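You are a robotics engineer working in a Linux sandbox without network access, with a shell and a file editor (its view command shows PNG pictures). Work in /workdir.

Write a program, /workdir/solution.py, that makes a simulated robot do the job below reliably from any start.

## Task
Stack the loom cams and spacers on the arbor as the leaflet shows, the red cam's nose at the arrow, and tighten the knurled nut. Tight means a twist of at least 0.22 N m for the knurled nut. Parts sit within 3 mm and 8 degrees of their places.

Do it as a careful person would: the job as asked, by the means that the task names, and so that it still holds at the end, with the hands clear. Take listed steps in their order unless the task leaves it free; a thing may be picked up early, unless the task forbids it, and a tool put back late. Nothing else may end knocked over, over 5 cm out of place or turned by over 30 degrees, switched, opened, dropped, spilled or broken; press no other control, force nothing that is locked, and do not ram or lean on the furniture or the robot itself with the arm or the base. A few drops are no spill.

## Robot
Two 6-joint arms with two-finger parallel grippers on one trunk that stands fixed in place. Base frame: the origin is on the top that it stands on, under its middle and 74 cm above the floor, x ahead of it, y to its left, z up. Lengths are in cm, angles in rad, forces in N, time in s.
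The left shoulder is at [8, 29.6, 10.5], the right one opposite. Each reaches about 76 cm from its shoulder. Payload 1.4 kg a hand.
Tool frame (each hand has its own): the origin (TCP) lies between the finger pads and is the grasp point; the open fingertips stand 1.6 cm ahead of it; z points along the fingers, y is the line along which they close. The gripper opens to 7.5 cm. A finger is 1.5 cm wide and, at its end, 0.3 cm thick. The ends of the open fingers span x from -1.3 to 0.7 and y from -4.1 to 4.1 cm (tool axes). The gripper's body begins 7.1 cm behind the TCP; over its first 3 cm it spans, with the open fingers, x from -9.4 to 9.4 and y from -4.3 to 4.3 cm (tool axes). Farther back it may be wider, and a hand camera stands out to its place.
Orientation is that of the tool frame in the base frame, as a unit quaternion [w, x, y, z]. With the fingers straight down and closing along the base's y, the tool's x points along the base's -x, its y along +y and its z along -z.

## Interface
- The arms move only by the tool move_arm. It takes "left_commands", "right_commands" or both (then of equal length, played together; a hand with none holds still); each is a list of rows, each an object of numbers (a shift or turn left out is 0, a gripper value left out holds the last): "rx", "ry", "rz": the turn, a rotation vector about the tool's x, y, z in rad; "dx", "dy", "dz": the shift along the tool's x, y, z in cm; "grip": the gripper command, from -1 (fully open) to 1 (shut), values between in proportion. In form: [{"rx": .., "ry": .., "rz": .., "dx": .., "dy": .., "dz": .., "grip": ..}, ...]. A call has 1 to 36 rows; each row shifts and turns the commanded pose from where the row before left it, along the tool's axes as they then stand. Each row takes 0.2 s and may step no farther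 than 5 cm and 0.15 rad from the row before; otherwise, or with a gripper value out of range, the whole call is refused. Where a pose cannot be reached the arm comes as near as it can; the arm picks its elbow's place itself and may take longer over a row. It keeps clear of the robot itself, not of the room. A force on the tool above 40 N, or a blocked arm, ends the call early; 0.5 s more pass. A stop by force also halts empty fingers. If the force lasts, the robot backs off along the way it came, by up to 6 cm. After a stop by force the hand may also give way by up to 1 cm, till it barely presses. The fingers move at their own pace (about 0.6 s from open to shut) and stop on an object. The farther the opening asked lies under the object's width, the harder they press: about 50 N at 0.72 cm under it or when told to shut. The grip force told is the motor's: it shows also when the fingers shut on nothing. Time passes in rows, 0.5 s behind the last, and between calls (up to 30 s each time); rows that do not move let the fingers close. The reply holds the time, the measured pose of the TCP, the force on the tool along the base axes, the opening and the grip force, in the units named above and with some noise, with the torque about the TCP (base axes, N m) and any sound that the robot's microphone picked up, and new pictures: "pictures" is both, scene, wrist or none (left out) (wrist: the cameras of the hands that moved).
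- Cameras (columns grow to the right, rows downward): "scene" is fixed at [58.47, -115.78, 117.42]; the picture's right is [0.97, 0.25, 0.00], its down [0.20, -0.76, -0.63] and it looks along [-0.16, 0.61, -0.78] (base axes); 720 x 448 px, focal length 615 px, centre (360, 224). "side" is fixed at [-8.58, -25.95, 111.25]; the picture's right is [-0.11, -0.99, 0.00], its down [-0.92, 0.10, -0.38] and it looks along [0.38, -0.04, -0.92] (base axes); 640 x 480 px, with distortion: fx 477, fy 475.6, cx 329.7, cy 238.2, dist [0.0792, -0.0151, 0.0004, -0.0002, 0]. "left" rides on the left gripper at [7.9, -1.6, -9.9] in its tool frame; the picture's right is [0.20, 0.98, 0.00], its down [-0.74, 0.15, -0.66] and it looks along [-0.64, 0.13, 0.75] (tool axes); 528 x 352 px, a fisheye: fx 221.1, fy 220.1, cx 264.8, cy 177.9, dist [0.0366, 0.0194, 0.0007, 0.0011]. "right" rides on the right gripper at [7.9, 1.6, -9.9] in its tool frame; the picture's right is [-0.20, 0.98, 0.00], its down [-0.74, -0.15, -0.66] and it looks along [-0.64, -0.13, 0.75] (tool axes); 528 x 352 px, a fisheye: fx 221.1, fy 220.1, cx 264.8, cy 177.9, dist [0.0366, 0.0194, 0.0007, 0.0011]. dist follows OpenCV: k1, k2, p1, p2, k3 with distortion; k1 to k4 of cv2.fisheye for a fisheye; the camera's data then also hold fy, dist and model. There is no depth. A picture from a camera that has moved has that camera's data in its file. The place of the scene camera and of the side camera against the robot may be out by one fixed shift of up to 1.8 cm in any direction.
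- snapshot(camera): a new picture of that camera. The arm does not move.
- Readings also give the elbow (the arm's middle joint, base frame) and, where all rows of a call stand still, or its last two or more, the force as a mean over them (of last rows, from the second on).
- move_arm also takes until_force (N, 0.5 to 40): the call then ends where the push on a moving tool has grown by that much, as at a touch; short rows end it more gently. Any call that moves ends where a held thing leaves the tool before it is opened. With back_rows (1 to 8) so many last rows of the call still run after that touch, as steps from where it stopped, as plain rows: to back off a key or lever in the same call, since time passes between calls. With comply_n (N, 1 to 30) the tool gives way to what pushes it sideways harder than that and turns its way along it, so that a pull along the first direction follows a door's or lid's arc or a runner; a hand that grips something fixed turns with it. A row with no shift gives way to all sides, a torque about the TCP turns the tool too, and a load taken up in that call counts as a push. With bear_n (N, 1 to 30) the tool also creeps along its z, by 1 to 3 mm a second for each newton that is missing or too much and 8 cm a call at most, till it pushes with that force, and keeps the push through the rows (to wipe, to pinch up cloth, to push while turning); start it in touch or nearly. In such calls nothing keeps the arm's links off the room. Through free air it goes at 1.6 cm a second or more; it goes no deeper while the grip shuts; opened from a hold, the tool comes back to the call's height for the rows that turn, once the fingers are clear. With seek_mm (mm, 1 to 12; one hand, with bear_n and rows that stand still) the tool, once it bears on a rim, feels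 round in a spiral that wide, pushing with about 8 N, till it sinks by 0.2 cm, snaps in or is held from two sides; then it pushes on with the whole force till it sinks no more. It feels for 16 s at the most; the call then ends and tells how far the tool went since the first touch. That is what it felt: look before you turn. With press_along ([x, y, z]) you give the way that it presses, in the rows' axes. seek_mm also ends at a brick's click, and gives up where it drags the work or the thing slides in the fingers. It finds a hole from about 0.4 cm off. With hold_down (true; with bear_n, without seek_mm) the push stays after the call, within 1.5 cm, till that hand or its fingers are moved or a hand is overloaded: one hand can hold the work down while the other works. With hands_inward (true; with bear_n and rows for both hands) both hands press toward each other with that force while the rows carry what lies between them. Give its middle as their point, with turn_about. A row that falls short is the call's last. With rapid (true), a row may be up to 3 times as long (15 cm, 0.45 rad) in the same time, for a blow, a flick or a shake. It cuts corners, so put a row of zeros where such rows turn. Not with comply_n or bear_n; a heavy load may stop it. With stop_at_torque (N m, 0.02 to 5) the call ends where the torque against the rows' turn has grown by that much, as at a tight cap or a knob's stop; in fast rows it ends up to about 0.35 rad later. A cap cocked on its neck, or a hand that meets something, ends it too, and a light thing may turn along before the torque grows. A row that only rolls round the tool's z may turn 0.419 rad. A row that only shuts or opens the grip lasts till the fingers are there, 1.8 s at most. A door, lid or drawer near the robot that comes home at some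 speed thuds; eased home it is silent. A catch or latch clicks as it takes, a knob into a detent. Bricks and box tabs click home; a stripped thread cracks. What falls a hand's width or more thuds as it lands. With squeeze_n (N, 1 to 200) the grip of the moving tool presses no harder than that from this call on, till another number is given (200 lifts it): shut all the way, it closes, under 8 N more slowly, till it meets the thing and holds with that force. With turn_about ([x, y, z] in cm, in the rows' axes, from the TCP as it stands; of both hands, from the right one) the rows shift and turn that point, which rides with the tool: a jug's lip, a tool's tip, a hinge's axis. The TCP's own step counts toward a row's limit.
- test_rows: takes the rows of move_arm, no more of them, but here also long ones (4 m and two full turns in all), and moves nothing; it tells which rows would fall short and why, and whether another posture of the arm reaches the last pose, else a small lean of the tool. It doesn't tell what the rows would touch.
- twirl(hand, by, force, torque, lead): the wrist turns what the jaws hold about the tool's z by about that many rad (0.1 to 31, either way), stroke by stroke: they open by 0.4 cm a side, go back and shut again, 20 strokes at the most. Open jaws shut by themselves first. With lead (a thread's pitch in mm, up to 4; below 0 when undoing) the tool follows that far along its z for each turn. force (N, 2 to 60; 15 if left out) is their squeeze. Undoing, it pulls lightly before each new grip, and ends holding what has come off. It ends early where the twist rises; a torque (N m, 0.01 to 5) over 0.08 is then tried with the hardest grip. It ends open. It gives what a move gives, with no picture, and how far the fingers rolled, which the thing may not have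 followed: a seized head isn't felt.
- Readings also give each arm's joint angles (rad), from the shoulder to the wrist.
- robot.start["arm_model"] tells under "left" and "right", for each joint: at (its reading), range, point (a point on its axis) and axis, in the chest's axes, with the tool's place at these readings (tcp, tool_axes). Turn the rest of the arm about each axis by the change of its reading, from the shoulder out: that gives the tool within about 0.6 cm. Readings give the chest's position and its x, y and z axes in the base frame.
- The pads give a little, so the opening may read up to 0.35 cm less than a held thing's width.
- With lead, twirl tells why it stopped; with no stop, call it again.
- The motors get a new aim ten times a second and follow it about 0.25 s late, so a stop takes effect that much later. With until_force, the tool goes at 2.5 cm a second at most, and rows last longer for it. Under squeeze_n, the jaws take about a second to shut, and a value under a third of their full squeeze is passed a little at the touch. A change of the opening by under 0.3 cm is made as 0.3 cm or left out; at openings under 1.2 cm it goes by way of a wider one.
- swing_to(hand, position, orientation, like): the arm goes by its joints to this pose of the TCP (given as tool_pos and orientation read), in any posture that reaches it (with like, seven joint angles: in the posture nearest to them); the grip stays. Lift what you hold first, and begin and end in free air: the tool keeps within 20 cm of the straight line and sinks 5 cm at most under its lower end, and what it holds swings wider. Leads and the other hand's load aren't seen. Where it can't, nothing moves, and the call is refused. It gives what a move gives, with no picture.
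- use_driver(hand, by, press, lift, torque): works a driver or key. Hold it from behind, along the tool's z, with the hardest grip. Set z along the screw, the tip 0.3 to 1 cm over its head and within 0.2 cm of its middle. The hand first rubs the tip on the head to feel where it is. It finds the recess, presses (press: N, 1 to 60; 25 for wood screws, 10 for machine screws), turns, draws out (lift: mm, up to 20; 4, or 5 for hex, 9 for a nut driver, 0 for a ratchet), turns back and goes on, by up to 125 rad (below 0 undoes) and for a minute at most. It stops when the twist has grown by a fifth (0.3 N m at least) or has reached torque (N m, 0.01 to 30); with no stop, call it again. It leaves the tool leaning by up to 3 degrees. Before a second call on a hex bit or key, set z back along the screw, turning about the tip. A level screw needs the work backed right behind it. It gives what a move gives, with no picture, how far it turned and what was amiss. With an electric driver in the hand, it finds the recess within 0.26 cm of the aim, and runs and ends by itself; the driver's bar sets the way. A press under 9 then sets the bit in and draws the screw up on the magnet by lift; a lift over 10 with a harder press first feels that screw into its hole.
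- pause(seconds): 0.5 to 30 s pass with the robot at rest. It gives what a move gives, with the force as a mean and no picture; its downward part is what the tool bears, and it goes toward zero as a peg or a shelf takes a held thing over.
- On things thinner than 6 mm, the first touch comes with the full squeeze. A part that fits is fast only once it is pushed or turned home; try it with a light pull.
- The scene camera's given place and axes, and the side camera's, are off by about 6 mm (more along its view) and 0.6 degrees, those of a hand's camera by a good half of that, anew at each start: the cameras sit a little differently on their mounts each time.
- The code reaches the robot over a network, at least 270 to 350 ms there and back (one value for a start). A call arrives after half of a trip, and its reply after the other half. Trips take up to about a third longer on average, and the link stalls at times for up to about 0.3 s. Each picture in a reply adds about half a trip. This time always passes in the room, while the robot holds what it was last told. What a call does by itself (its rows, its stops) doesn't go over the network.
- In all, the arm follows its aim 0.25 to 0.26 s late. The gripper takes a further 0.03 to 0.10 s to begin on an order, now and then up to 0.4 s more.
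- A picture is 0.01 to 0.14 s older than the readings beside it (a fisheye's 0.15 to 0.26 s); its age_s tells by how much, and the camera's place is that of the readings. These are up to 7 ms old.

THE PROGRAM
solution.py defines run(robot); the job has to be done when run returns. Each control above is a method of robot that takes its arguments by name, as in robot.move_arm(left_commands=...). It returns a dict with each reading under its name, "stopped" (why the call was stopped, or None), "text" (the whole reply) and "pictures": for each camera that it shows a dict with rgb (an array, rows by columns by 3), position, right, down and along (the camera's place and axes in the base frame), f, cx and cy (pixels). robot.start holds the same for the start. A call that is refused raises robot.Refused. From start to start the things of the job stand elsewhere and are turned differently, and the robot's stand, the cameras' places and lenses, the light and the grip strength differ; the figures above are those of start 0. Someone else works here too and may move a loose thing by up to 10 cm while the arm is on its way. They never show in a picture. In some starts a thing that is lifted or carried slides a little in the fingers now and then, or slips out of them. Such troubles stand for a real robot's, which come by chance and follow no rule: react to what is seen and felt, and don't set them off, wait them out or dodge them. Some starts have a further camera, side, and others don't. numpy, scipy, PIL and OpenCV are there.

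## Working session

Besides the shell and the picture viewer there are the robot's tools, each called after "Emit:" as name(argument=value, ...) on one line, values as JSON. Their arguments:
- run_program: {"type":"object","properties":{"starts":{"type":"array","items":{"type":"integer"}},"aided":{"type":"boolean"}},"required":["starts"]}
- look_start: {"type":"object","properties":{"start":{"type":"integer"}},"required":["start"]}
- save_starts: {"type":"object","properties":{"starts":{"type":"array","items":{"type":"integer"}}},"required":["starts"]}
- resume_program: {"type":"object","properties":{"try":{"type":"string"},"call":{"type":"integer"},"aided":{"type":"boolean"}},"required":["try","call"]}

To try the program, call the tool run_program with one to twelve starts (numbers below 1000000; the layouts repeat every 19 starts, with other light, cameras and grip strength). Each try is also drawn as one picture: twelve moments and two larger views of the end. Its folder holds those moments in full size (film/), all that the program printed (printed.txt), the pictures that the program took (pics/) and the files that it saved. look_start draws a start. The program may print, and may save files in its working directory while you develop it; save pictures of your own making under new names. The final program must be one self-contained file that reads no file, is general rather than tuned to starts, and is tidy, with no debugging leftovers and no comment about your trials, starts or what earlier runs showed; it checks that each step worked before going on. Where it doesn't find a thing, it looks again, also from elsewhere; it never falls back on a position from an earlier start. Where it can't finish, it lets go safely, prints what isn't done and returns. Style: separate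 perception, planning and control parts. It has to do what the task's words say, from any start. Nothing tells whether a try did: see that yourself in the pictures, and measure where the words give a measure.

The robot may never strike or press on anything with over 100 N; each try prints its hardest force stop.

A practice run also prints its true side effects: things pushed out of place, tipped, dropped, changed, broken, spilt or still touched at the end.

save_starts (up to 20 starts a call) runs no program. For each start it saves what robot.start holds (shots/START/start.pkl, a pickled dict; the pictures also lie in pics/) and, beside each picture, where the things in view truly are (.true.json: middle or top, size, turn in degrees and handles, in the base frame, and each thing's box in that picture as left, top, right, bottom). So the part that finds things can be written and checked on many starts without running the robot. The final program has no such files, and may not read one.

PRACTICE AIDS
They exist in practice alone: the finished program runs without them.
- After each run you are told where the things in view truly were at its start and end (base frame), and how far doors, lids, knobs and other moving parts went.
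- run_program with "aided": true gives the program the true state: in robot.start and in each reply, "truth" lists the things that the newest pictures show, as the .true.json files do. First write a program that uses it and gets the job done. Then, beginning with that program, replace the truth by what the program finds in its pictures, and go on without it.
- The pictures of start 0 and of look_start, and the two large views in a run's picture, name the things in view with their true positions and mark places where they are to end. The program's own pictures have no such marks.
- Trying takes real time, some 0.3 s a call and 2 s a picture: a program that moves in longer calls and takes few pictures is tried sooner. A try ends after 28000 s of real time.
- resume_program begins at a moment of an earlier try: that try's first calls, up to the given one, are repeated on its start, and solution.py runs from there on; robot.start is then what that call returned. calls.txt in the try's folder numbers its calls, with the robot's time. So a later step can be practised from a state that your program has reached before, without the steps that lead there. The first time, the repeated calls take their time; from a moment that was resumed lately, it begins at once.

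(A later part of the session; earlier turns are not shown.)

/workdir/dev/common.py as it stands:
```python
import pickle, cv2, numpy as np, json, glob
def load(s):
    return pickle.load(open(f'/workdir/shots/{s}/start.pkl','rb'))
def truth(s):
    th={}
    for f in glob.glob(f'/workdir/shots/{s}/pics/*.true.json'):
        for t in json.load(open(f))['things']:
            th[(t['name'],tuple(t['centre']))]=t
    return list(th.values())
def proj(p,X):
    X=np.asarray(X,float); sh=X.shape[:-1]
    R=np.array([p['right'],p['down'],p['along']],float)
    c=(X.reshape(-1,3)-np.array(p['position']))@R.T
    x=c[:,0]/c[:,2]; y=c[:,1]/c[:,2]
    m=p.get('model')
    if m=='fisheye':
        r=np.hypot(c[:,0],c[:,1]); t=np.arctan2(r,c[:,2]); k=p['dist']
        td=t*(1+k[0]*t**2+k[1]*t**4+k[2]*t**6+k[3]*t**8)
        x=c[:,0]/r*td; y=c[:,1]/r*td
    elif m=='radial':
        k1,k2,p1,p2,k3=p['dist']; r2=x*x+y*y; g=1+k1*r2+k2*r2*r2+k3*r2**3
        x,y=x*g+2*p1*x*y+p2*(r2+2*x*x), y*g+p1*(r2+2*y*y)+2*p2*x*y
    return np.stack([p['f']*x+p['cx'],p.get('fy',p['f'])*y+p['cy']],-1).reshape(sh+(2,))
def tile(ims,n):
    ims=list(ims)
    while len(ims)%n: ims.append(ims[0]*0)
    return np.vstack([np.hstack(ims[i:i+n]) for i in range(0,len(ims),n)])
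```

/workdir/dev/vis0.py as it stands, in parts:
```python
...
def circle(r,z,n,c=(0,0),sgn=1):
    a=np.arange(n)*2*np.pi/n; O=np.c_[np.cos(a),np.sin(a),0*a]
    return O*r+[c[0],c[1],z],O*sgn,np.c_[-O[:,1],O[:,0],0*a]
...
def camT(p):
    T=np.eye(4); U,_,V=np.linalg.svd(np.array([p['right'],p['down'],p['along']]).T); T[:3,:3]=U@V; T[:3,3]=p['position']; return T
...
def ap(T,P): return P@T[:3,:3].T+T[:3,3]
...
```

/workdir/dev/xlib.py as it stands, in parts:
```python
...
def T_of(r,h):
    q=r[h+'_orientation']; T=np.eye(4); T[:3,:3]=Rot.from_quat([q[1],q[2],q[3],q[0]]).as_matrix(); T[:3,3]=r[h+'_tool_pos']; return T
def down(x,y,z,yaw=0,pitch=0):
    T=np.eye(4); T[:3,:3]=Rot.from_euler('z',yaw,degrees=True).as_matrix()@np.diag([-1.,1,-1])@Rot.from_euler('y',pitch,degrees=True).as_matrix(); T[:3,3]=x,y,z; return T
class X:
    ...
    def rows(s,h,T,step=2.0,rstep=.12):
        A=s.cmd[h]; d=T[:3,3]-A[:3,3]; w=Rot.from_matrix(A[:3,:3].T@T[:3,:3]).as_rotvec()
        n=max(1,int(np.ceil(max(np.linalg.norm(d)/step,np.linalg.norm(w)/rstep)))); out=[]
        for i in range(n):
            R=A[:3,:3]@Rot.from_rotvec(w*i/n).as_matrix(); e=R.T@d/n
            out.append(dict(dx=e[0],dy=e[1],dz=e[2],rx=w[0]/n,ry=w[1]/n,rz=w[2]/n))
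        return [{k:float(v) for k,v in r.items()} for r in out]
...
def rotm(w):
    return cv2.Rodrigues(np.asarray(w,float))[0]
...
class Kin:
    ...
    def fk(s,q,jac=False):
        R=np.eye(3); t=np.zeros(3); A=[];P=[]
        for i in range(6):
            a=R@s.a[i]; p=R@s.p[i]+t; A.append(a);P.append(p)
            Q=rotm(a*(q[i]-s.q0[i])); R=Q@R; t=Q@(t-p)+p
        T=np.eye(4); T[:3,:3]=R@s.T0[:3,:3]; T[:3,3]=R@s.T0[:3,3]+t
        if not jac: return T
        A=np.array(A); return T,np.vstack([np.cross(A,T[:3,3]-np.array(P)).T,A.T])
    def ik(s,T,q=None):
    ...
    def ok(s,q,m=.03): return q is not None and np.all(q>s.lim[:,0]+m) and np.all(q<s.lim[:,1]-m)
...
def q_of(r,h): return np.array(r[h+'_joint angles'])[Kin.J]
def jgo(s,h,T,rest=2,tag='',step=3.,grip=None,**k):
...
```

View /workdir/v/a.png

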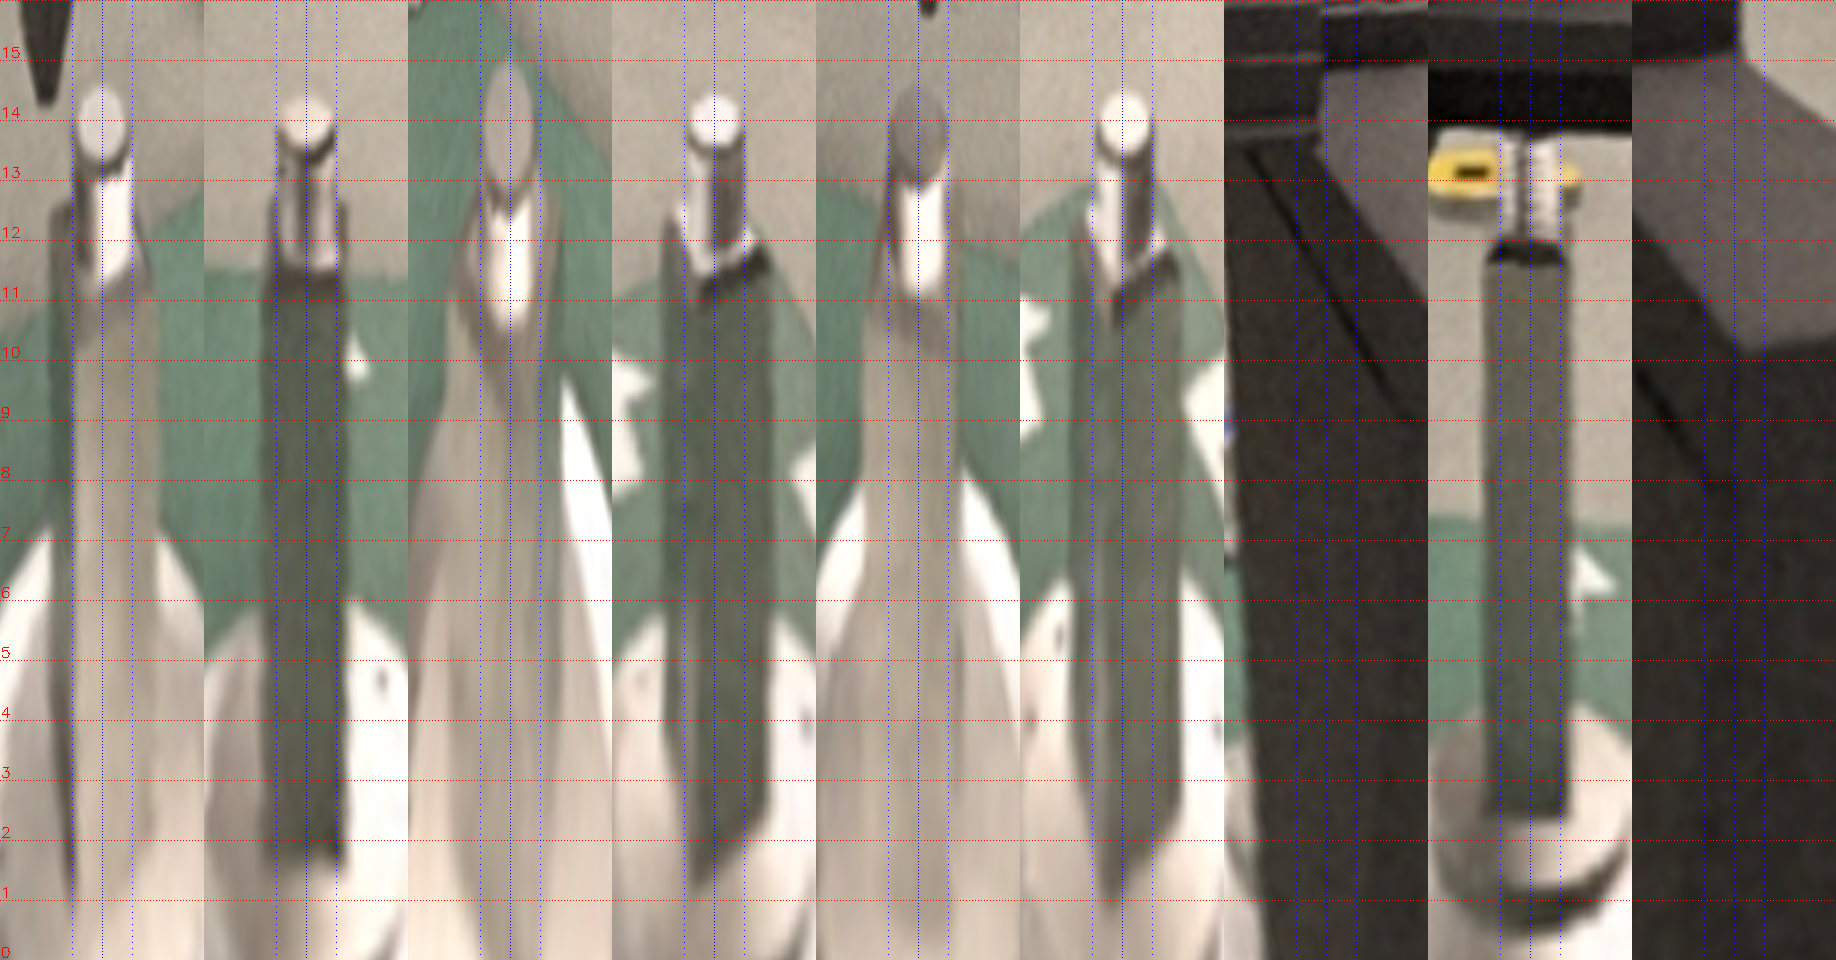

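```bash
cd /workdir/dev; export OMP_NUM_THREADS=1 OPENBLAS_NUM_THREADS=1; cat > fing.py <<'EOF'
from vis0 import *
np.set_printoptions(precision=3,suppress=True,linewidth=200)
L=pickle.load(open('/workdir/runs/004_start5/log.pkl','rb'))
ims=[]
for i,h in ((5,'left'),(94,'left'),(33,'right')):
    p=L[i][2]['pictures'][h]; M=T_of(L[i][2],h); w=L[i][2][h+'_gripper_width']; print(np.linalg.inv(M)@camT(p),w)
    for sg in (-1,1):
        X,Z=np.meshgrid(np.arange(-4,3,1/50),np.arange(-8.5,3,1/50)); P=np.stack([X,X*0+sg*w/2,Z],-1)
        uv=proj(p,ap(M,P.reshape(-1,3))).reshape(X.shape+(2,)).astype(np.float32); im=cv2.remap(((p['rgb'][:,:,::-1]/255.)**.6*255).astype(np.uint8),uv[...,0],uv[...,1],cv2.INTER_CUBIC)
        im[25::50,::3]=(0,0,255); im[::3,::50]=(0,0,255); im[425,::2]=(255,0,0); im[::2,200]=(255,0,0); ims.append(im[:,:300])
a=tile(ims,6)
b=[]
for s in range(1,7):
    d=load(s); p=d['pictures']['left']; b.append(cv2.resize(p['rgb'][125:200,180:355,::-1],(600,257),interpolation=cv2.INTER_CUBIC))
cv2.imwrite('/workdir/v/a.png',np.vstack([a,tile(b,3)]))
K=Kin(L[0][2],'left')
q=None
for i in range(34,71):
    print(i,np.round(q_of(L[i][2],'left')-q_of(L[34][2],'left'),3),np.round(np.array(L[i][2]['left_tool_pos'])-L[34][2]['left_tool_pos'],2),np.round(L[i][3]['left'][:3,3]-L[34][3]['left'][:3,3],2))
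EOF
python3 fing.py
```

```text
[[ 0.205 -0.739 -0.642  7.856]
 [ 0.979  0.154  0.135 -1.607]
 [-0.    -0.656  0.754 -9.967]
 [ 0.     0.     0.     1.   ]] 7.5
[[ 0.206 -0.737 -0.644  7.845]
 [ 0.979  0.155  0.136 -1.705]
 [-0.001 -0.658  0.753 -9.934]
 [ 0.     0.     0.     1.   ]] 3.8
[[-0.2   -0.738 -0.645  7.839]
 [ 0.98  -0.151 -0.132  1.57 ]
 [-0.    -0.658  0.753 -9.985]
 [ 0.     0.     0.     1.   ]] 7.5
34 [0. 0. 0. 0. 0. 0.] [0. 0. 0.] [0. 0. 0.]
35 [-0.002  0.004 -0.006  0.002  0.    -0.007] [0.08 0.05 0.03] [ 0.2 -0.   0. ]
36 [-0.006  0.007 -0.012  0.003  0.    -0.012] [0.19 0.15 0.07] [ 0.4 -0.   0. ]
37 [-0.007  0.011 -0.012  0.003  0.    -0.017] [0.21 0.24 0.02] [ 0.6 -0.   0. ]
38 [-0.007  0.018 -0.018  0.003  0.    -0.021] [ 0.34  0.24 -0.02] [ 0.8 -0.   0. ]
39 [-0.014  0.021 -0.023  0.003  0.    -0.028] [0.5  0.46 0.03] [ 1. -0.  0.]
40 [-0.018  0.023 -0.028  0.005  0.    -0.033] [0.59 0.6  0.06] [ 1.2 -0.   0. ]
41 [-0.018  0.023 -0.028  0.005  0.    -0.034] [0.6  0.6  0.07] [ 1. -0.  0.]
42 [-0.016  0.023 -0.028  0.005  0.    -0.034] [0.6  0.55 0.08] [ 0.8 -0.   0. ]
43 [-0.014  0.023 -0.028  0.005  0.    -0.033] [0.6  0.47 0.08] [ 0.6 -0.   0. ]
44 [-0.013  0.023 -0.028  0.005  0.    -0.033] [0.59 0.42 0.09] [ 0.4 -0.   0. ]
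45 [-0.009  0.023 -0.028  0.005  0.    -0.033] [0.6  0.36 0.09] [ 0.2 -0.   0. ]
46 [-0.004  0.023 -0.028  0.005  0.    -0.033] [0.58 0.22 0.08] [ 0. -0.  0.]
47 [-0.004  0.021 -0.026  0.005  0.    -0.033] [0.56 0.23 0.07] [0.  0.2 0. ]
48 [-0.004  0.021 -0.019  0.005  0.    -0.033] [ 0.36  0.25 -0.08] [0.  0.4 0. ]
49 [-0.006  0.021 -0.011  0.005  0.    -0.033] [ 0.19  0.28 -0.23] [0.  0.6 0. ]
50 [-0.007  0.014 -0.009  0.005  0.    -0.033] [ 0.1   0.32 -0.14] [0.  0.8 0. ]
51 [-0.011  0.007  0.001  0.005  0.    -0.034] [-0.14  0.4  -0.18] [0. 1. 0.]
52 [-0.011 -0.002  0.01   0.005  0.    -0.034] [-0.39  0.4  -0.18] [0.  1.2 0. ]
53 [-0.009 -0.002  0.01   0.005  0.    -0.033] [-0.4   0.38 -0.18] [0. 1. 0.]
54 [-0.009 -0.002  0.01   0.005  0.    -0.033] [-0.4   0.36 -0.18] [0.  0.8 0. ]
55 [-0.006 -0.002  0.01   0.005  0.    -0.033] [-0.39  0.31 -0.19] [0.  0.6 0. ]
56 [-0.006  0.     0.01   0.005  0.    -0.033] [-0.38  0.28 -0.19] [0.  0.4 0. ]
57 [-0.004  0.     0.01   0.005  0.    -0.033] [-0.38  0.25 -0.17] [0.  0.2 0. ]
58 [-0.004  0.     0.003  0.005  0.    -0.031] [-0.22  0.23 -0.07] [ 0. -0.  0.]
59 [-0.004  0.    -0.004  0.005  0.    -0.031] [-0.11  0.23  0.06] [ 0.  -0.   0.2]
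60 [ 0.     0.    -0.014  0.012  0.    -0.029] [-0.01  0.13  0.32] [ 0.  -0.   0.4]
61 [ 0.     0.    -0.025  0.023  0.    -0.029] [-0.02  0.13  0.59] [ 0.  -0.   0.6]
62 [ 0.     0.002 -0.032  0.029  0.    -0.029] [-0.02  0.16  0.74] [ 0.  -0.   0.8]
63 [ 0.     0.004 -0.042  0.036  0.    -0.029] [0.01 0.11 0.94] [ 0. -0.  1.]
64 [ 0.     0.004 -0.051  0.045  0.    -0.029] [0.01 0.12 1.17] [ 0.  -0.   1.2]
65 [ 0.     0.004 -0.051  0.047  0.    -0.029] [0.   0.12 1.18] [ 0. -0.  1.]
66 [ 0.     0.004 -0.051  0.045  0.    -0.029] [0.02 0.11 1.17] [ 0.  -0.   0.8]
67 [ 0.     0.004 -0.051  0.045  0.    -0.028] [0.03 0.1  1.16] [ 0.  -0.   0.6]
68 [ 0.     0.004 -0.049  0.038  0.    -0.028] [0.11 0.1  1.1 ] [ 0.  -0.   0.4]
69 [ 0.     0.004 -0.04   0.031  0.    -0.028] [0.11 0.1  0.9 ] [ 0.  -0.   0.2]
70 [ 0.     0.004 -0.03   0.024  0.    -0.028] [0.08 0.1  0.65] [ 0. -0.  0.]
```

View /workdir/v/a.png

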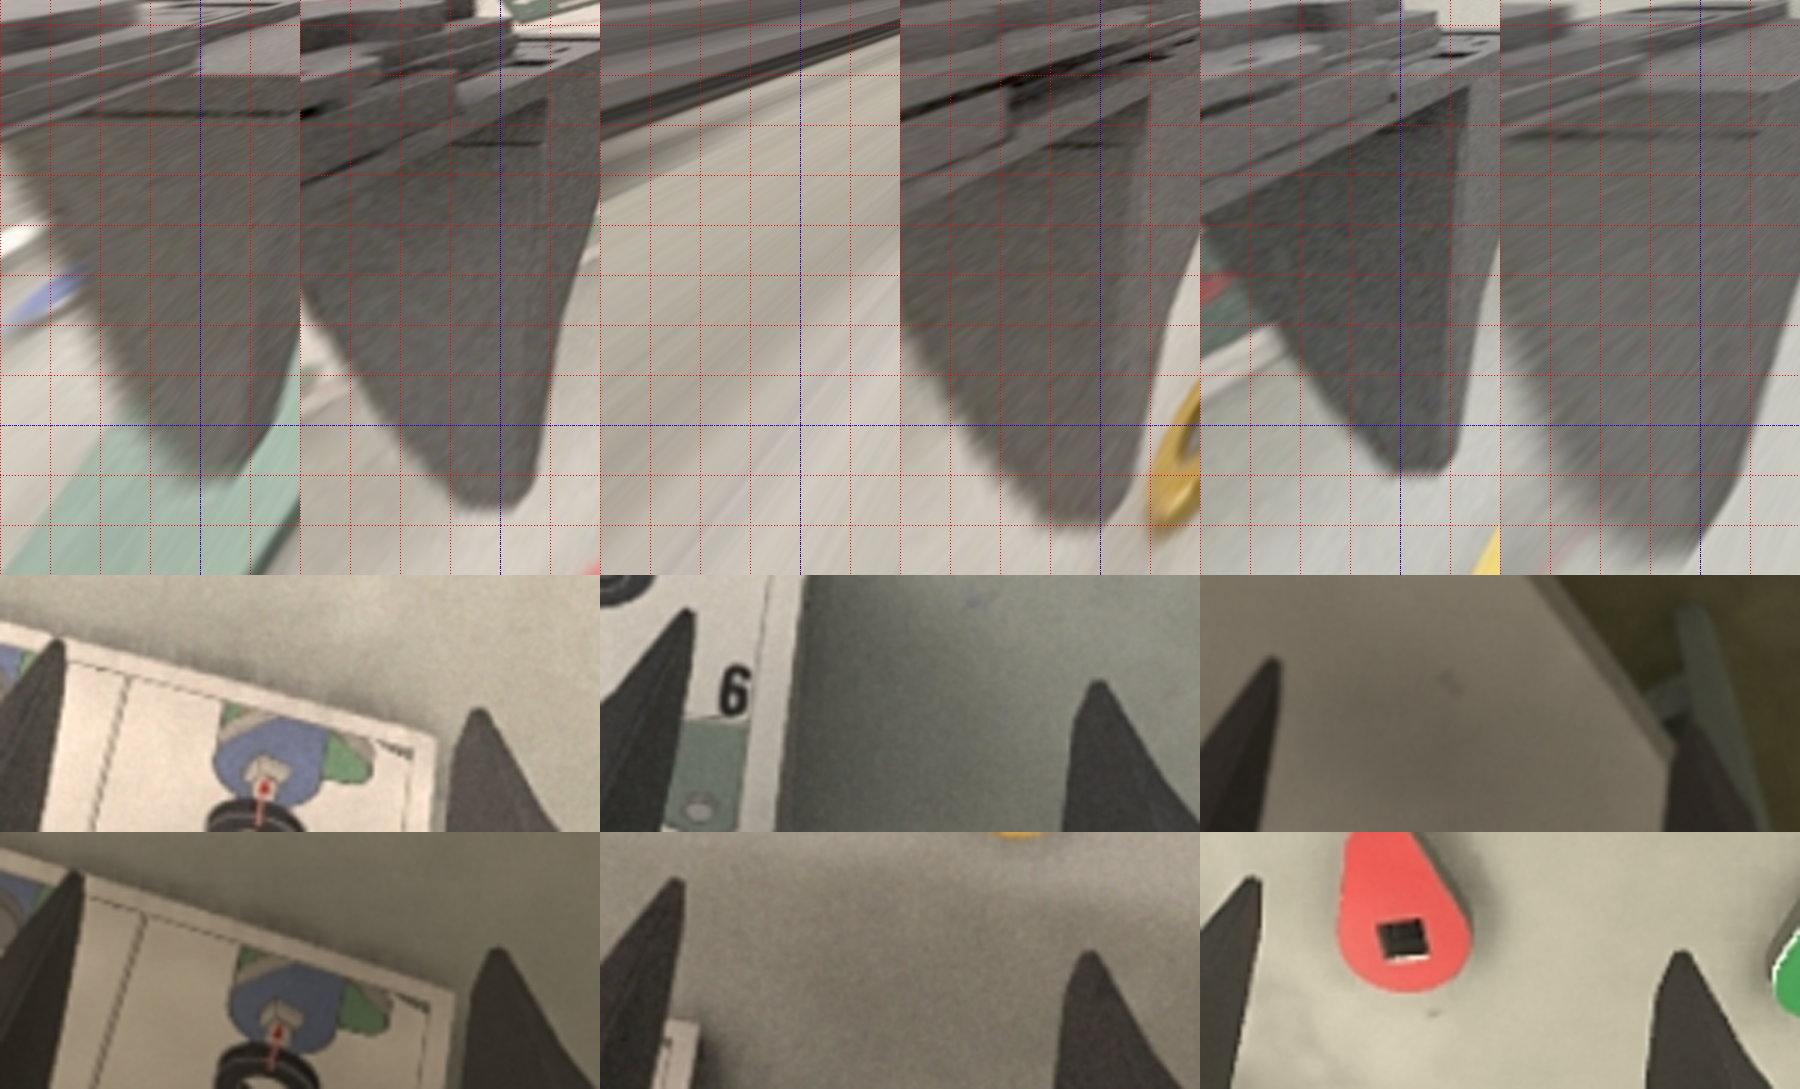

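```bash
cd /workdir/dev; export OMP_NUM_THREADS=1 OPENBLAS_NUM_THREADS=1; cat > obst.py <<'EOF'
from vis0 import *
ims=[]
# side-on rectification of the mast (plane y=0) and the left arm (plane y=30)
for s,c,y0,xr,zr in ((9,'scene',0,(-35,15),(0,60)),(10,'side',0,(-35,15),(0,60)),(2,'scene',30,(-5,55),(0,60))):
    p=load(s)['pictures'][c]; print(p['position'])
    X,Z=np.meshgrid(np.arange(*xr,.1),np.arange(zr[1],zr[0]-5,-.1)); uv=proj(p,np.stack([X,X*0+y0,Z],-1)).astype(np.float32)
    im=cv2.remap(((p['rgb'][:,:,::-1]/255.)**.7*255).astype(np.uint8),uv[...,0],uv[...,1],cv2.INTER_CUBIC); im[::50,::3]=(0,0,255); im[::3,::50]=(0,0,255); im[600,::2]=(255,0,0); im[::2,-xr[0]*10]=(255,0,0); ims.append(im)
cv2.imwrite('/workdir/v/a.png',np.hstack(ims))
EOF
python3 obst.py
cat > x3.py <<'EOF'
def run(robot):
    x=X(robot)
    x.jgo('right',down(20,-50,15,-60))
    x.jgo('left',down(28,30,14,0))
    def test(T):
        K=x.kin['left']; qa=K.ik(x.cmd['left'],q_of(x.last,'left')); qb=K.ik(T)
        if not K.ok(qb): return 'ik'
        n=14; rows=[]; keep=x.cmd['left']
        for i in range(1,n+1):
            B=K.fk(qa+(qb-qa)*i/n); rows+=x.rows('left',B,400,6); x.cmd['left']=B
        x.cmd['left']=keep
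        return robot.test_rows(left_commands=rows)['text']
    def scan(tag,f,vals):
        lo,hi=vals; t=test(f(hi))
        if 'short' not in t: print(tag,'free to',hi,t[:60]); return
        for _ in range(5):
            m=(lo+hi)/2; u=test(f(m))
            if 'short' in u: hi=m; t=u
            else: lo=m
        print(tag,'limit %.1f'%lo,t[30:130])
    print(test(down(30,30,10,0)))
    for z in(1.8,8):
        for yaw,pitch in((0,0),(30,0),(60,0),(90,0),(-45,0),(-90,0),(0,-20),(0,-35)):
            scan(f'base z{z} yaw{yaw} p{pitch}',lambda r:down(6+r,30,z,yaw,pitch),(28,9))
    for yaw in(-100,-60,-10,-170):
        scan(f'mast yaw{yaw}',lambda y:down(1,y,1.8,yaw),(11,2) if yaw in(-10,-170) else (13,2))
    for yaw in(-90,0,-180):
        scan(f'mastx yaw{yaw}',lambda xx:down(xx,0,1.8,yaw),(18,2))
EOF
cat xlib.py x3.py > ../solution.py
```

```text
[-39.42  99.94  83.21]
[-68.89 145.78  61.4 ]
[-38.71  88.7   88.36]
```

View /workdir/v/a.png

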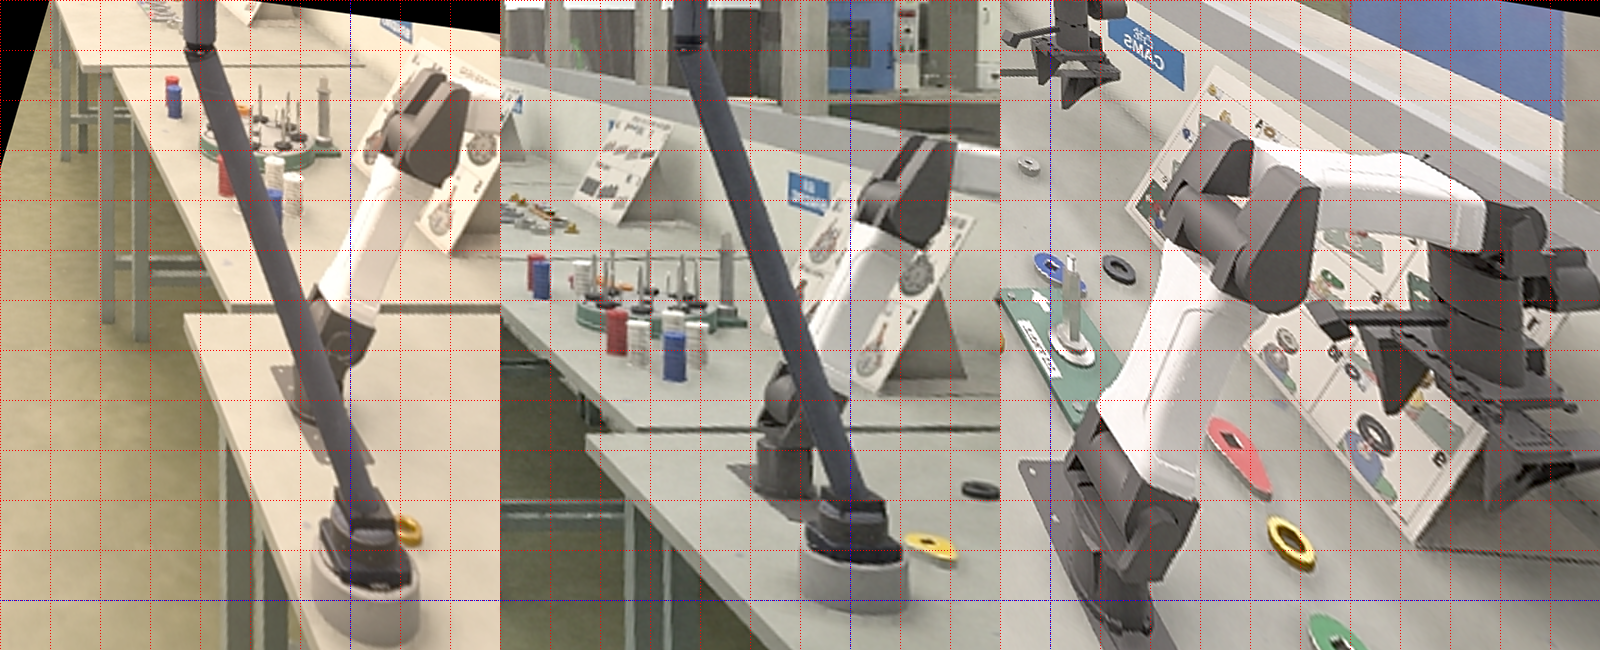

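Emit:
run_program(starts=[5])

```text
start 5: the program ran to its end; ended at 56 s after 136 calls; force stops 0; side effects: none; picture: runs/005_start5/film.png
truly, at the start (base frame, cm): loom cam middle [33.7, 23.5, 0.6], turned 105.0 degrees; cam spacer middle [39.7, 33.2, 0.6], turned -38.0 degrees; loom cam middle [30.8, -25.1, 0.6], turned 179.0 degrees; cam spacer middle [32.1, 36.0, 0.6], turned 80.0 degrees; loom cam middle [22.5, 28.2, 0.6], turned -140.0 degrees; cam spacer middle [15.4, -0.2, 0.6], turned 157.0 degrees; loom cam middle [36.0, -7.7, 0.6], turned -177.0 degrees; thrust collar middle [13.0, -16.2, 0.5], turned 150.0 degrees; knurled nut middle [44.1, -12.8, 0.9], turned -59.0 degrees; cam leaflet middle [60.3, 2.9, 13.3], turned -91.0 degrees
truly, at the end (base frame, cm): loom cam middle [33.7, 23.5, 0.6], turned 105.0 degrees; cam spacer middle [39.7, 33.2, 0.6], turned -38.0 degrees; loom cam middle [30.8, -25.1, 0.6], turned 179.0 degrees; cam spacer middle [32.1, 36.0, 0.6], turned 80.0 degrees; loom cam middle [22.5, 28.2, 0.6], turned -140.0 degrees; cam spacer middle [15.4, -0.2, 0.6], turned 157.0 degrees; loom cam middle [36.0, -7.7, 0.6], turned -177.0 degrees; thrust collar middle [13.0, -16.2, 0.5], turned 150.0 degrees; knurled nut middle [44.1, -12.8, 0.9], turned -59.0 degrees; cam leaflet middle [60.3, 2.9, 13.3], turned -91.0 degrees
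ear posture r
base z1.8 yaw90 p0 limit 13.2 w 14 (row 14: the arm would meet the robot's body; short by 1.2 cm and 0.105 rad; no clear posture r
base z1.8 yaw-45 p0 limit 12.6 w 12, 13, 14 (row 12: the arm would meet the robot's body; short by 1.2 cm and 0.052 rad; no clear p
base z1.8 yaw-90 p0 limit 13.2 w 14 (row 14: the arm would meet the robot's body; short by 0.5 cm and 0.052 rad; no clear posture r
base z1.8 yaw0 p-20 limit 20.3 w 14 (row 14: the arm would meet the robot's body; short by 0.9 cm and 0.017 rad; no clear posture r
base z1.8 yaw0 p-35 limit 20.9 w 11, 12, 13, 14 (row 11: the arm would meet the robot's body; short by 0.7 cm and 0.035 rad; anothe
base z8 yaw0 p0 limit 12.6 w 14 (row 14: the arm would meet the robot's body; short by 0.4 cm and 0.0 rad; no clear posture rea
base z8 yaw30 p0 free to 9 every row is in reach
base z8 yaw60 p0 limit 11.4 w 14 (row 14: the arm would meet the robot's body; short by 0.5 cm and 0.035 rad; no clear posture r
base z8 yaw90 p0 limit 12.0 w 14 (row 14: the arm would meet the robot's body; short by 0.8 cm and 0.105 rad; no clear posture r
base z8 yaw-45 p0 limit 10.2 w 14 (row 14: the arm would meet the robot's body; short by 0.5 cm and 0.035 rad; no clear posture r
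base z8 yaw-90 p0 limit 12.0 w 14 (row 14: the arm would meet the robot's body; short by 0.7 cm and 0.087 rad; no clear posture r
base z8 yaw0 p-20 limit 17.9 w 14 (row 14: the arm would meet the robot's body; short by 0.4 cm and 0.017 rad; no clear posture r
base z8 yaw0 p-35 limit 21.5 w 14 (row 14: the arm would meet the robot's body; short by 0.4 cm and 0.052 rad; no clear posture r
mast yaw-100 limit 13.0 w 12, 13, 14 (row 12: the arm would meet the robot's body; short by 2.2 cm and 0.105 rad; no clear p
mast yaw-60 limit 13.0 w 13, 14 (row 13: the arm would meet the robot's body; short by 0.4 cm and 0.017 rad; no clear postu
mast yaw-10 limit 10.7 w 14 (row 14: the arm would meet the robot's body; short by 2.5 cm and 0.017 rad; no clear posture r
mast yaw-170 limit 11.0 w 12, 13, 14 (row 12: the arm would meet the robot's body; short by 1.4 cm and 0.105 rad; no clear p
mastx yaw-90 limit 10.5 w 14 (row 14: the arm would meet the robot's body; short by 0.7 cm and 0.017 rad; no clear posture r
mastx yaw0 limit 11.0 w 14 (row 14: the arm would meet the robot's body; short by 0.4 cm and 0.0 rad; no clear posture rea
mastx yaw-180 limit 13.0 w 14 (row 14: the arm would meet the robot's body; short by 0.3 cm and 0.017 rad; no clear posture r
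```

```bash
cd /workdir; cut -c1-40 runs/005_start5/printed.txt | head -8; cd dev; python3 -c "
from common import *
for s in range(19):
    for t in truth(s):
        x,y=t['centre'][:2]; dl=np.hypot(x-6,y-30); dr=np.hypot(x-6,y+30); dm=np.hypot(x,y)
        if min(dl,dr)<19 or dm<15 or (min(dl,dr)>44 and 'leaf' not in t['name']): print(s,t['name'],x,y,t['yaw'],'L %.1f R %.1f M %.1f'%(dl,dr,dm))
"
```

```text
1  right t 3.7 pos [ 20.13 -50.1   14.82
2  left t 6.2 pos [28.34 29.56 13.99] er
every row is in reach
base z1.8 yaw0 p0 limit 16.7 w 14 (row 1
base z1.8 yaw30 p0 limit 10.8 w 14 (row 
base z1.8 yaw60 p0 limit 12.0 w 14 (row 
base z1.8 yaw90 p0 limit 13.2 w 14 (row 
base z1.8 yaw-45 p0 limit 12.6 w 12, 13,
0 cam spacer 14.4 -23.7 -11.0 L 54.4 R 10.5 M 27.7
0 loom cam 41.2 -61.2 -150.0 L 97.8 R 47.0 M 73.8
0 loom cam 52.4 -32.3 149.0 L 77.7 R 46.5 M 61.6
0 thrust collar 67.6 -38.6 -156.0 L 92.2 R 62.2 M 77.8
0 knurled nut 62.8 -45.4 67.0 L 94.4 R 58.9 M 77.5
1 cam spacer 17.6 27.0 -36.0 L 12.0 R 58.2 M 32.2
1 loom cam 9.2 -8.9 89.0 L 39.0 R 21.3 M 12.8
1 cam spacer 4.6 8.3 155.0 L 21.7 R 38.3 M 9.5
2 cam spacer 6.9 7.0 102.0 L 23.0 R 37.0 M 9.8
2 loom cam 17.3 -16.1 74.0 L 47.5 R 17.9 M 23.6
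2 cam spacer 10.1 -1.4 -44.0 L 31.7 R 28.9 M 10.2
3 loom cam 44.1 55.8 -123.0 L 46.0 R 93.9 M 71.1
3 knurled nut 23.2 -22.0 -33.0 L 54.8 R 19.0 M 32.0
4 cam spacer 0.8 8.9 9.0 L 21.7 R 39.2 M 8.9
4 cam spacer 4.9 -15.4 -170.0 L 45.4 R 14.6 M 16.2
5 loom cam 22.5 28.2 -140.0 L 16.6 R 60.5 M 36.1
5 thrust collar 13.0 -16.2 150.0 L 46.7 R 15.5 M 20.8
6 loom cam 6.4 13.1 -85.0 L 16.9 R 43.1 M 14.6
6 cam spacer 60.3 32.3 -121.0 L 54.3 R 82.6 M 68.4
6 cam spacer 15.6 31.6 102.0 L 9.7 R 62.3 M 35.2
6 thrust collar 6.0 -10.7 131.0 L 40.7 R 19.3 M 12.3
7 cam spacer 18.1 36.6 -113.0 L 13.8 R 67.7 M 40.8
7 cam spacer 14.1 -0.5 -143.0 L 31.6 R 30.6 M 14.1
7 thrust collar 22.6 -26.4 92.0 L 58.8 R 17.0 M 34.8
7 knurled nut 13.2 -19.9 -159.0 L 50.4 R 12.4 M 23.9
8 cam spacer 24.4 33.6 -119.0 L 18.7 R 66.2 M 41.5
8 loom cam 8.5 -13.4 7.0 L 43.5 R 16.8 M 15.9
9 loom cam 15.6 43.0 92.0 L 16.2 R 73.6 M 45.7
9 cam spacer 7.9 -8.9 -154.0 L 38.9 R 21.2 M 11.9
10 cam spacer 17.7 27.0 136.0 L 12.1 R 58.2 M 32.3
11 cam spacer 13.1 14.6 -35.0 L 17.0 R 45.2 M 19.6
12 loom cam 22.3 31.0 84.0 L 16.3 R 63.1 M 38.2
12 loom cam 42.2 -0.2 149.0 L 47.1 R 46.9 M 42.2
13 cam spacer 56.1 36.5 153.0 L 50.5 R 83.3 M 66.9
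13 cam spacer 17.0 32.4 152.0 L 11.3 R 63.4 M 36.6
13 thrust collar -0.5 13.8 -28.0 L 17.5 R 44.3 M 13.8
14 cam spacer 13.0 5.5 62.0 L 25.5 R 36.2 M 14.1
14 thrust collar 44.8 4.8 11.0 L 46.3 R 52.1 M 45.1
15 cam spacer 11.7 2.6 -112.0 L 28.0 R 33.1 M 12.0
15 loom cam 42.0 -3.5 -130.0 L 49.2 R 44.7 M 42.1
16 loom cam 21.6 -22.4 -113.0 L 54.7 R 17.4 M 31.1
16 loom cam 16.4 40.4 126.0 L 14.7 R 71.2 M 43.6
17 cam spacer 11.4 14.0 -11.0 L 16.9 R 44.3 M 18.1
17 loom cam 14.8 -17.4 -8.0 L 48.2 R 15.4 M 22.8
18 loom cam 6.0 -11.3 72.0 L 41.3 R 18.7 M 12.8
```

```bash
cd /workdir/dev; cat > x4.py <<'EOF'
import re
def run(robot):
    x=X(robot); out=[]
    x.jgo('right',down(20,-50,15,-60))
    x.jgo('left',down(24,18,14,-30),grip=-.33,rest=4)
    K=x.kin['left']
    def test(T,away):
        qa=K.ik(x.cmd['left'],q_of(x.last,'left')); qb=K.ik(T)
        if not K.ok(qb): return '.',qb
        U=T.copy(); U[:3,3]+=away; qu=K.ik(U,qb)
        if not K.ok(qu): qu=qb
        rows=[]; keep=x.cmd['left']
        for a,b,n in((qa,qu,6),(qu,qb,4)):
          for i in range(1,n+1):
            B=K.fk(a+(b-a)*i/n); rows+=x.rows('left',B,400,6); x.cmd['left']=B
        x.cmd['left']=keep
        t=robot.test_rows(left_commands=rows)['text']; out.append((qb,T,t))
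        if 'short' not in t: return 'O',qb
        bad=[int(v) for v in re.search(r'row ([\d, ]+)',t).group(1).replace(',',' ').split()]
        return ('x' if bad[0]>6 else 'p' if 10 in bad else 'o'),qb
    for name,(px,py),away in (('A',(15.6,31.6),(8,0,5)),('A2',(17,32.4),(8,0,5)),('B',(.8,8.9),(1,5,4)),('C',(4.6,8.3),(3,4,4)),('E',(10.1,-1.4),(5,0,4))):
        az=np.degrees(np.arctan2(py-30,px-6)); print(name,az,'yaw_rel -105..105')
        for pitch in(-30,-15,0,15,30):
            s=''
            for yr in range(-105,106,15):
                T=down(px,py,.8,az+yr,pitch); T[:3,3]-=T[:3,2]*.9
                s+=test(T,np.array(away))[0]
            print('%4d'%pitch,s)
    pickle.dump(out,open('probe.pkl','wb'))
EOF
cat xlib.py x4.py > ../solution.py
```

```text
(no output)
```

Emit:
run_program(starts=[5])

```text
start 5: the program ran to its end; ended at 138 s after 358 calls; force stops 0; side effects: none; picture: runs/006_start5/film.png
truly, at the start (base frame, cm): loom cam middle [33.7, 23.5, 0.6], turned 105.0 degrees; cam spacer middle [39.7, 33.2, 0.6], turned -38.0 degrees; loom cam middle [30.8, -25.1, 0.6], turned 179.0 degrees; cam spacer middle [32.1, 36.0, 0.6], turned 80.0 degrees; loom cam middle [22.5, 28.2, 0.6], turned -140.0 degrees; cam spacer middle [15.4, -0.2, 0.6], turned 157.0 degrees; loom cam middle [36.0, -7.7, 0.6], turned -177.0 degrees; thrust collar middle [13.0, -16.2, 0.5], turned 150.0 degrees; knurled nut middle [44.1, -12.8, 0.9], turned -59.0 degrees; cam leaflet middle [60.3, 2.9, 13.3], turned -91.0 degrees
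truly, at the end (base frame, cm): loom cam middle [33.7, 23.5, 0.6], turned 105.0 degrees; cam spacer middle [39.7, 33.2, 0.6], turned -38.0 degrees; loom cam middle [30.8, -25.1, 0.6], turned 179.0 degrees; cam spacer middle [32.1, 36.0, 0.6], turned 80.0 degrees; loom cam middle [22.5, 28.2, 0.6], turned -140.0 degrees; cam spacer middle [15.4, -0.2, 0.6], turned 157.0 degrees; loom cam middle [36.0, -7.7, 0.6], turned -177.0 degrees; thrust collar middle [13.0, -16.2, 0.5], turned 150.0 degrees; knurled nut middle [44.1, -12.8, 0.9], turned -59.0 degrees; cam leaflet middle [60.3, 2.9, 13.3], turned -91.0 degrees
1  right t 3.7 pos [ 20.13 -50.1   14.82] err [ 0.13 -0.1  -0.18] rot [0.86 0.57 1.02] F [2.0, -1.7, 1.5] [0.03, 0.02, 0.07] w 7.5 0.1 q [-0.969, 0.084, 0.0, 1.649, 1.424, 1.569, 0.061] 
2  left t 7.0 pos [24.19 17.89 13.92] err [ 0.19 -0.11 -0.08] rot [-0.46  0.95 -0.13] F [2.2, -0.7, 2.4] [-0.08, -0.01, -0.08] w 5.01 0.1 q [0.567, -0.028, 0.0, 1.798, 1.381, 1.555, 0.042] 
A 9.462322208025627 yaw_rel -105..105
 -30 ..xxxpppxxxxx..
 -15 xxxxxxpxxxxxxxx
   0 xxxxxxxxxxOxxxx
  15 xxxOxxxxxOOOxxx
  30 xOOxxxxxOOOOOxx
A2 12.30801581742792 yaw_rel -105..105
 -30 ..xxxpppxxxxx..
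 -15 xxxxxxxxxxxxxxx
   0 xOOOxxxxxOOOxxx
  15 OOOOxxxxOOOOOOx
  30 OOOOOOOOOOOOOOx
B -103.84440563731599 yaw_rel -105..105
 -30 .xxxxpppoOOxxx.
 -15 xxxxxxppxxxxxxx
   0 xxxxppppxxxxxxx
  15 Opppppppppxxxxx
  30 ppppppppppxxxxO
C -93.69138598645128 yaw_rel -105..105
 -30 .OOOOOpppOOOxx.
 -15 OxxxxxxpxxOOxxO
   0 xxxxxxxxxxxOOOO
  15 xxpppxppxxxOOOO
  30 xpppppppxxxOOOO
E -82.56079137815914 yaw_rel -105..105
 -30 .OOOOOOOxOOppO.
 -15 OxxxOOOOOOxxxOO
   0 xxxxxOOOOOOxxOO
  15 xxxxxOOOOOOOOOO
  30 pppxp.....OOOOO
```

```bash
cd /workdir; cut -c1-60 runs/006_start5/printed.txt
```

```text
1  right t 3.7 pos [ 20.13 -50.1   14.82] err [ 0.13 -0.1  -
2  left t 7.0 pos [24.19 17.89 13.92] err [ 0.19 -0.11 -0.08
A 9.462322208025627 yaw_rel -105..105
 -30 ..xxxpppxxxxx..
 -15 xxxxxxpxxxxxxxx
   0 xxxxxxxxxxOxxxx
  15 xxxOxxxxxOOOxxx
  30 xOOxxxxxOOOOOxx
A2 12.30801581742792 yaw_rel -105..105
 -30 ..xxxpppxxxxx..
 -15 xxxxxxxxxxxxxxx
   0 xOOOxxxxxOOOxxx
  15 OOOOxxxxOOOOOOx
  30 OOOOOOOOOOOOOOx
B -103.84440563731599 yaw_rel -105..105
 -30 .xxxxpppoOOxxx.
 -15 xxxxxxppxxxxxxx
   0 xxxxppppxxxxxxx
  15 Opppppppppxxxxx
  30 ppppppppppxxxxO
C -93.69138598645128 yaw_rel -105..105
 -30 .OOOOOpppOOOxx.
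 -15 OxxxxxxpxxOOxxO
   0 xxxxxxxxxxxOOOO
  15 xxpppxppxxxOOOO
  30 xpppppppxxxOOOO
E -82.56079137815914 yaw_rel -105..105
 -30 .OOOOOOOxOOppO.
 -15 OxxxOOOOOOxxxOO
   0 xxxxxOOOOOOxxOO
  15 xxxxxOOOOOOOOOO
  30 pppxp.....OOOOO
```

```bash
cd /workdir/dev; cat > hm.py <<'EOF'
from vis0 import *
def hand(w,side):
    B=[(x,y,-8.6,1.6) for x in(-7.9,-4.6,-1.3) for y in(-3,0,3)]
    B+=[(-4.5,0,z,3.2) for z in(-12,-15,-18)]
    B+=[(8.5,-1.7*side,-10.6,1.8),(5.5,-1.3*side,-11.7,.8),(3,-.9*side,-12.5,.8),(.5,-.5*side,-13.3,.8)]
    for s in(1,-1):
        B+=[(x,s*(w/2+r*.9),z,r) for x,z,r in((.2,1.3,.3),(-.6,1.3,.3),(.2,.2,.45),(-1.3,.2,.45),(.1,-1.5,.7),(-2.3,-1.5,.7),(0,-3.7,1.1),(-3.2,-3.7,1.1),(-.2,-6.3,1.4),(-3.6,-6.3,1.4),(-8,-7.8,1.2))]
    return np.array(B)
if __name__=='__main__':
  L=pickle.load(open('/workdir/runs/004_start5/log.pkl','rb')); ims=[]
  V,objs,D=pickle.load(open('cal3.pkl','rb'))
  for cam,k in(('side',2),('scene',3)):
    for i in (73,77,81,85,89):
        r=L[i][2]; M=T_of(r,'left'); M[:3,:3]=rotm(np.radians([.8,-.2,-2.3]))@M[:3,:3]; B=hand(7.5,1); C=ap(M,B[:,:3])
        p=dict(L[i+k][2]['pictures'][cam])
        sh=np.array([0,0.]); 
        im=((p['rgb'][:,:,::-1]/255.)**.6*255).astype(np.uint8); S=2.2 if cam=='side' else 1.5; im=cv2.resize(im,None,fx=S,fy=S,interpolation=cv2.INTER_CUBIC)
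        for k_,To in objs[:6]:
            cv2.circle(im,tuple(((proj(p,To[:3,3]+[0,0,1.2])+.5)*S).astype(int)),2,(255,0,255),-1)
        for c,b in zip(C,B):
            u=(proj(p,c)+.5)*S; cv2.circle(im,tuple(u.astype(int)),int(b[3]*p['f']/((c-p['position'])@p['along'])*S),(0,255,255),1)
        x,y=((proj(p,M[:3,3]+[0,0,8]))*S).astype(int); im=cv2.copyMakeBorder(im,200,200,200,200,0); ims.append(im[y+10:y+390,x+10:x+390])
  cv2.imwrite('/workdir/v/a.png',tile(ims,5))
EOF
python3 hm.py
```

```text
(no output)
```

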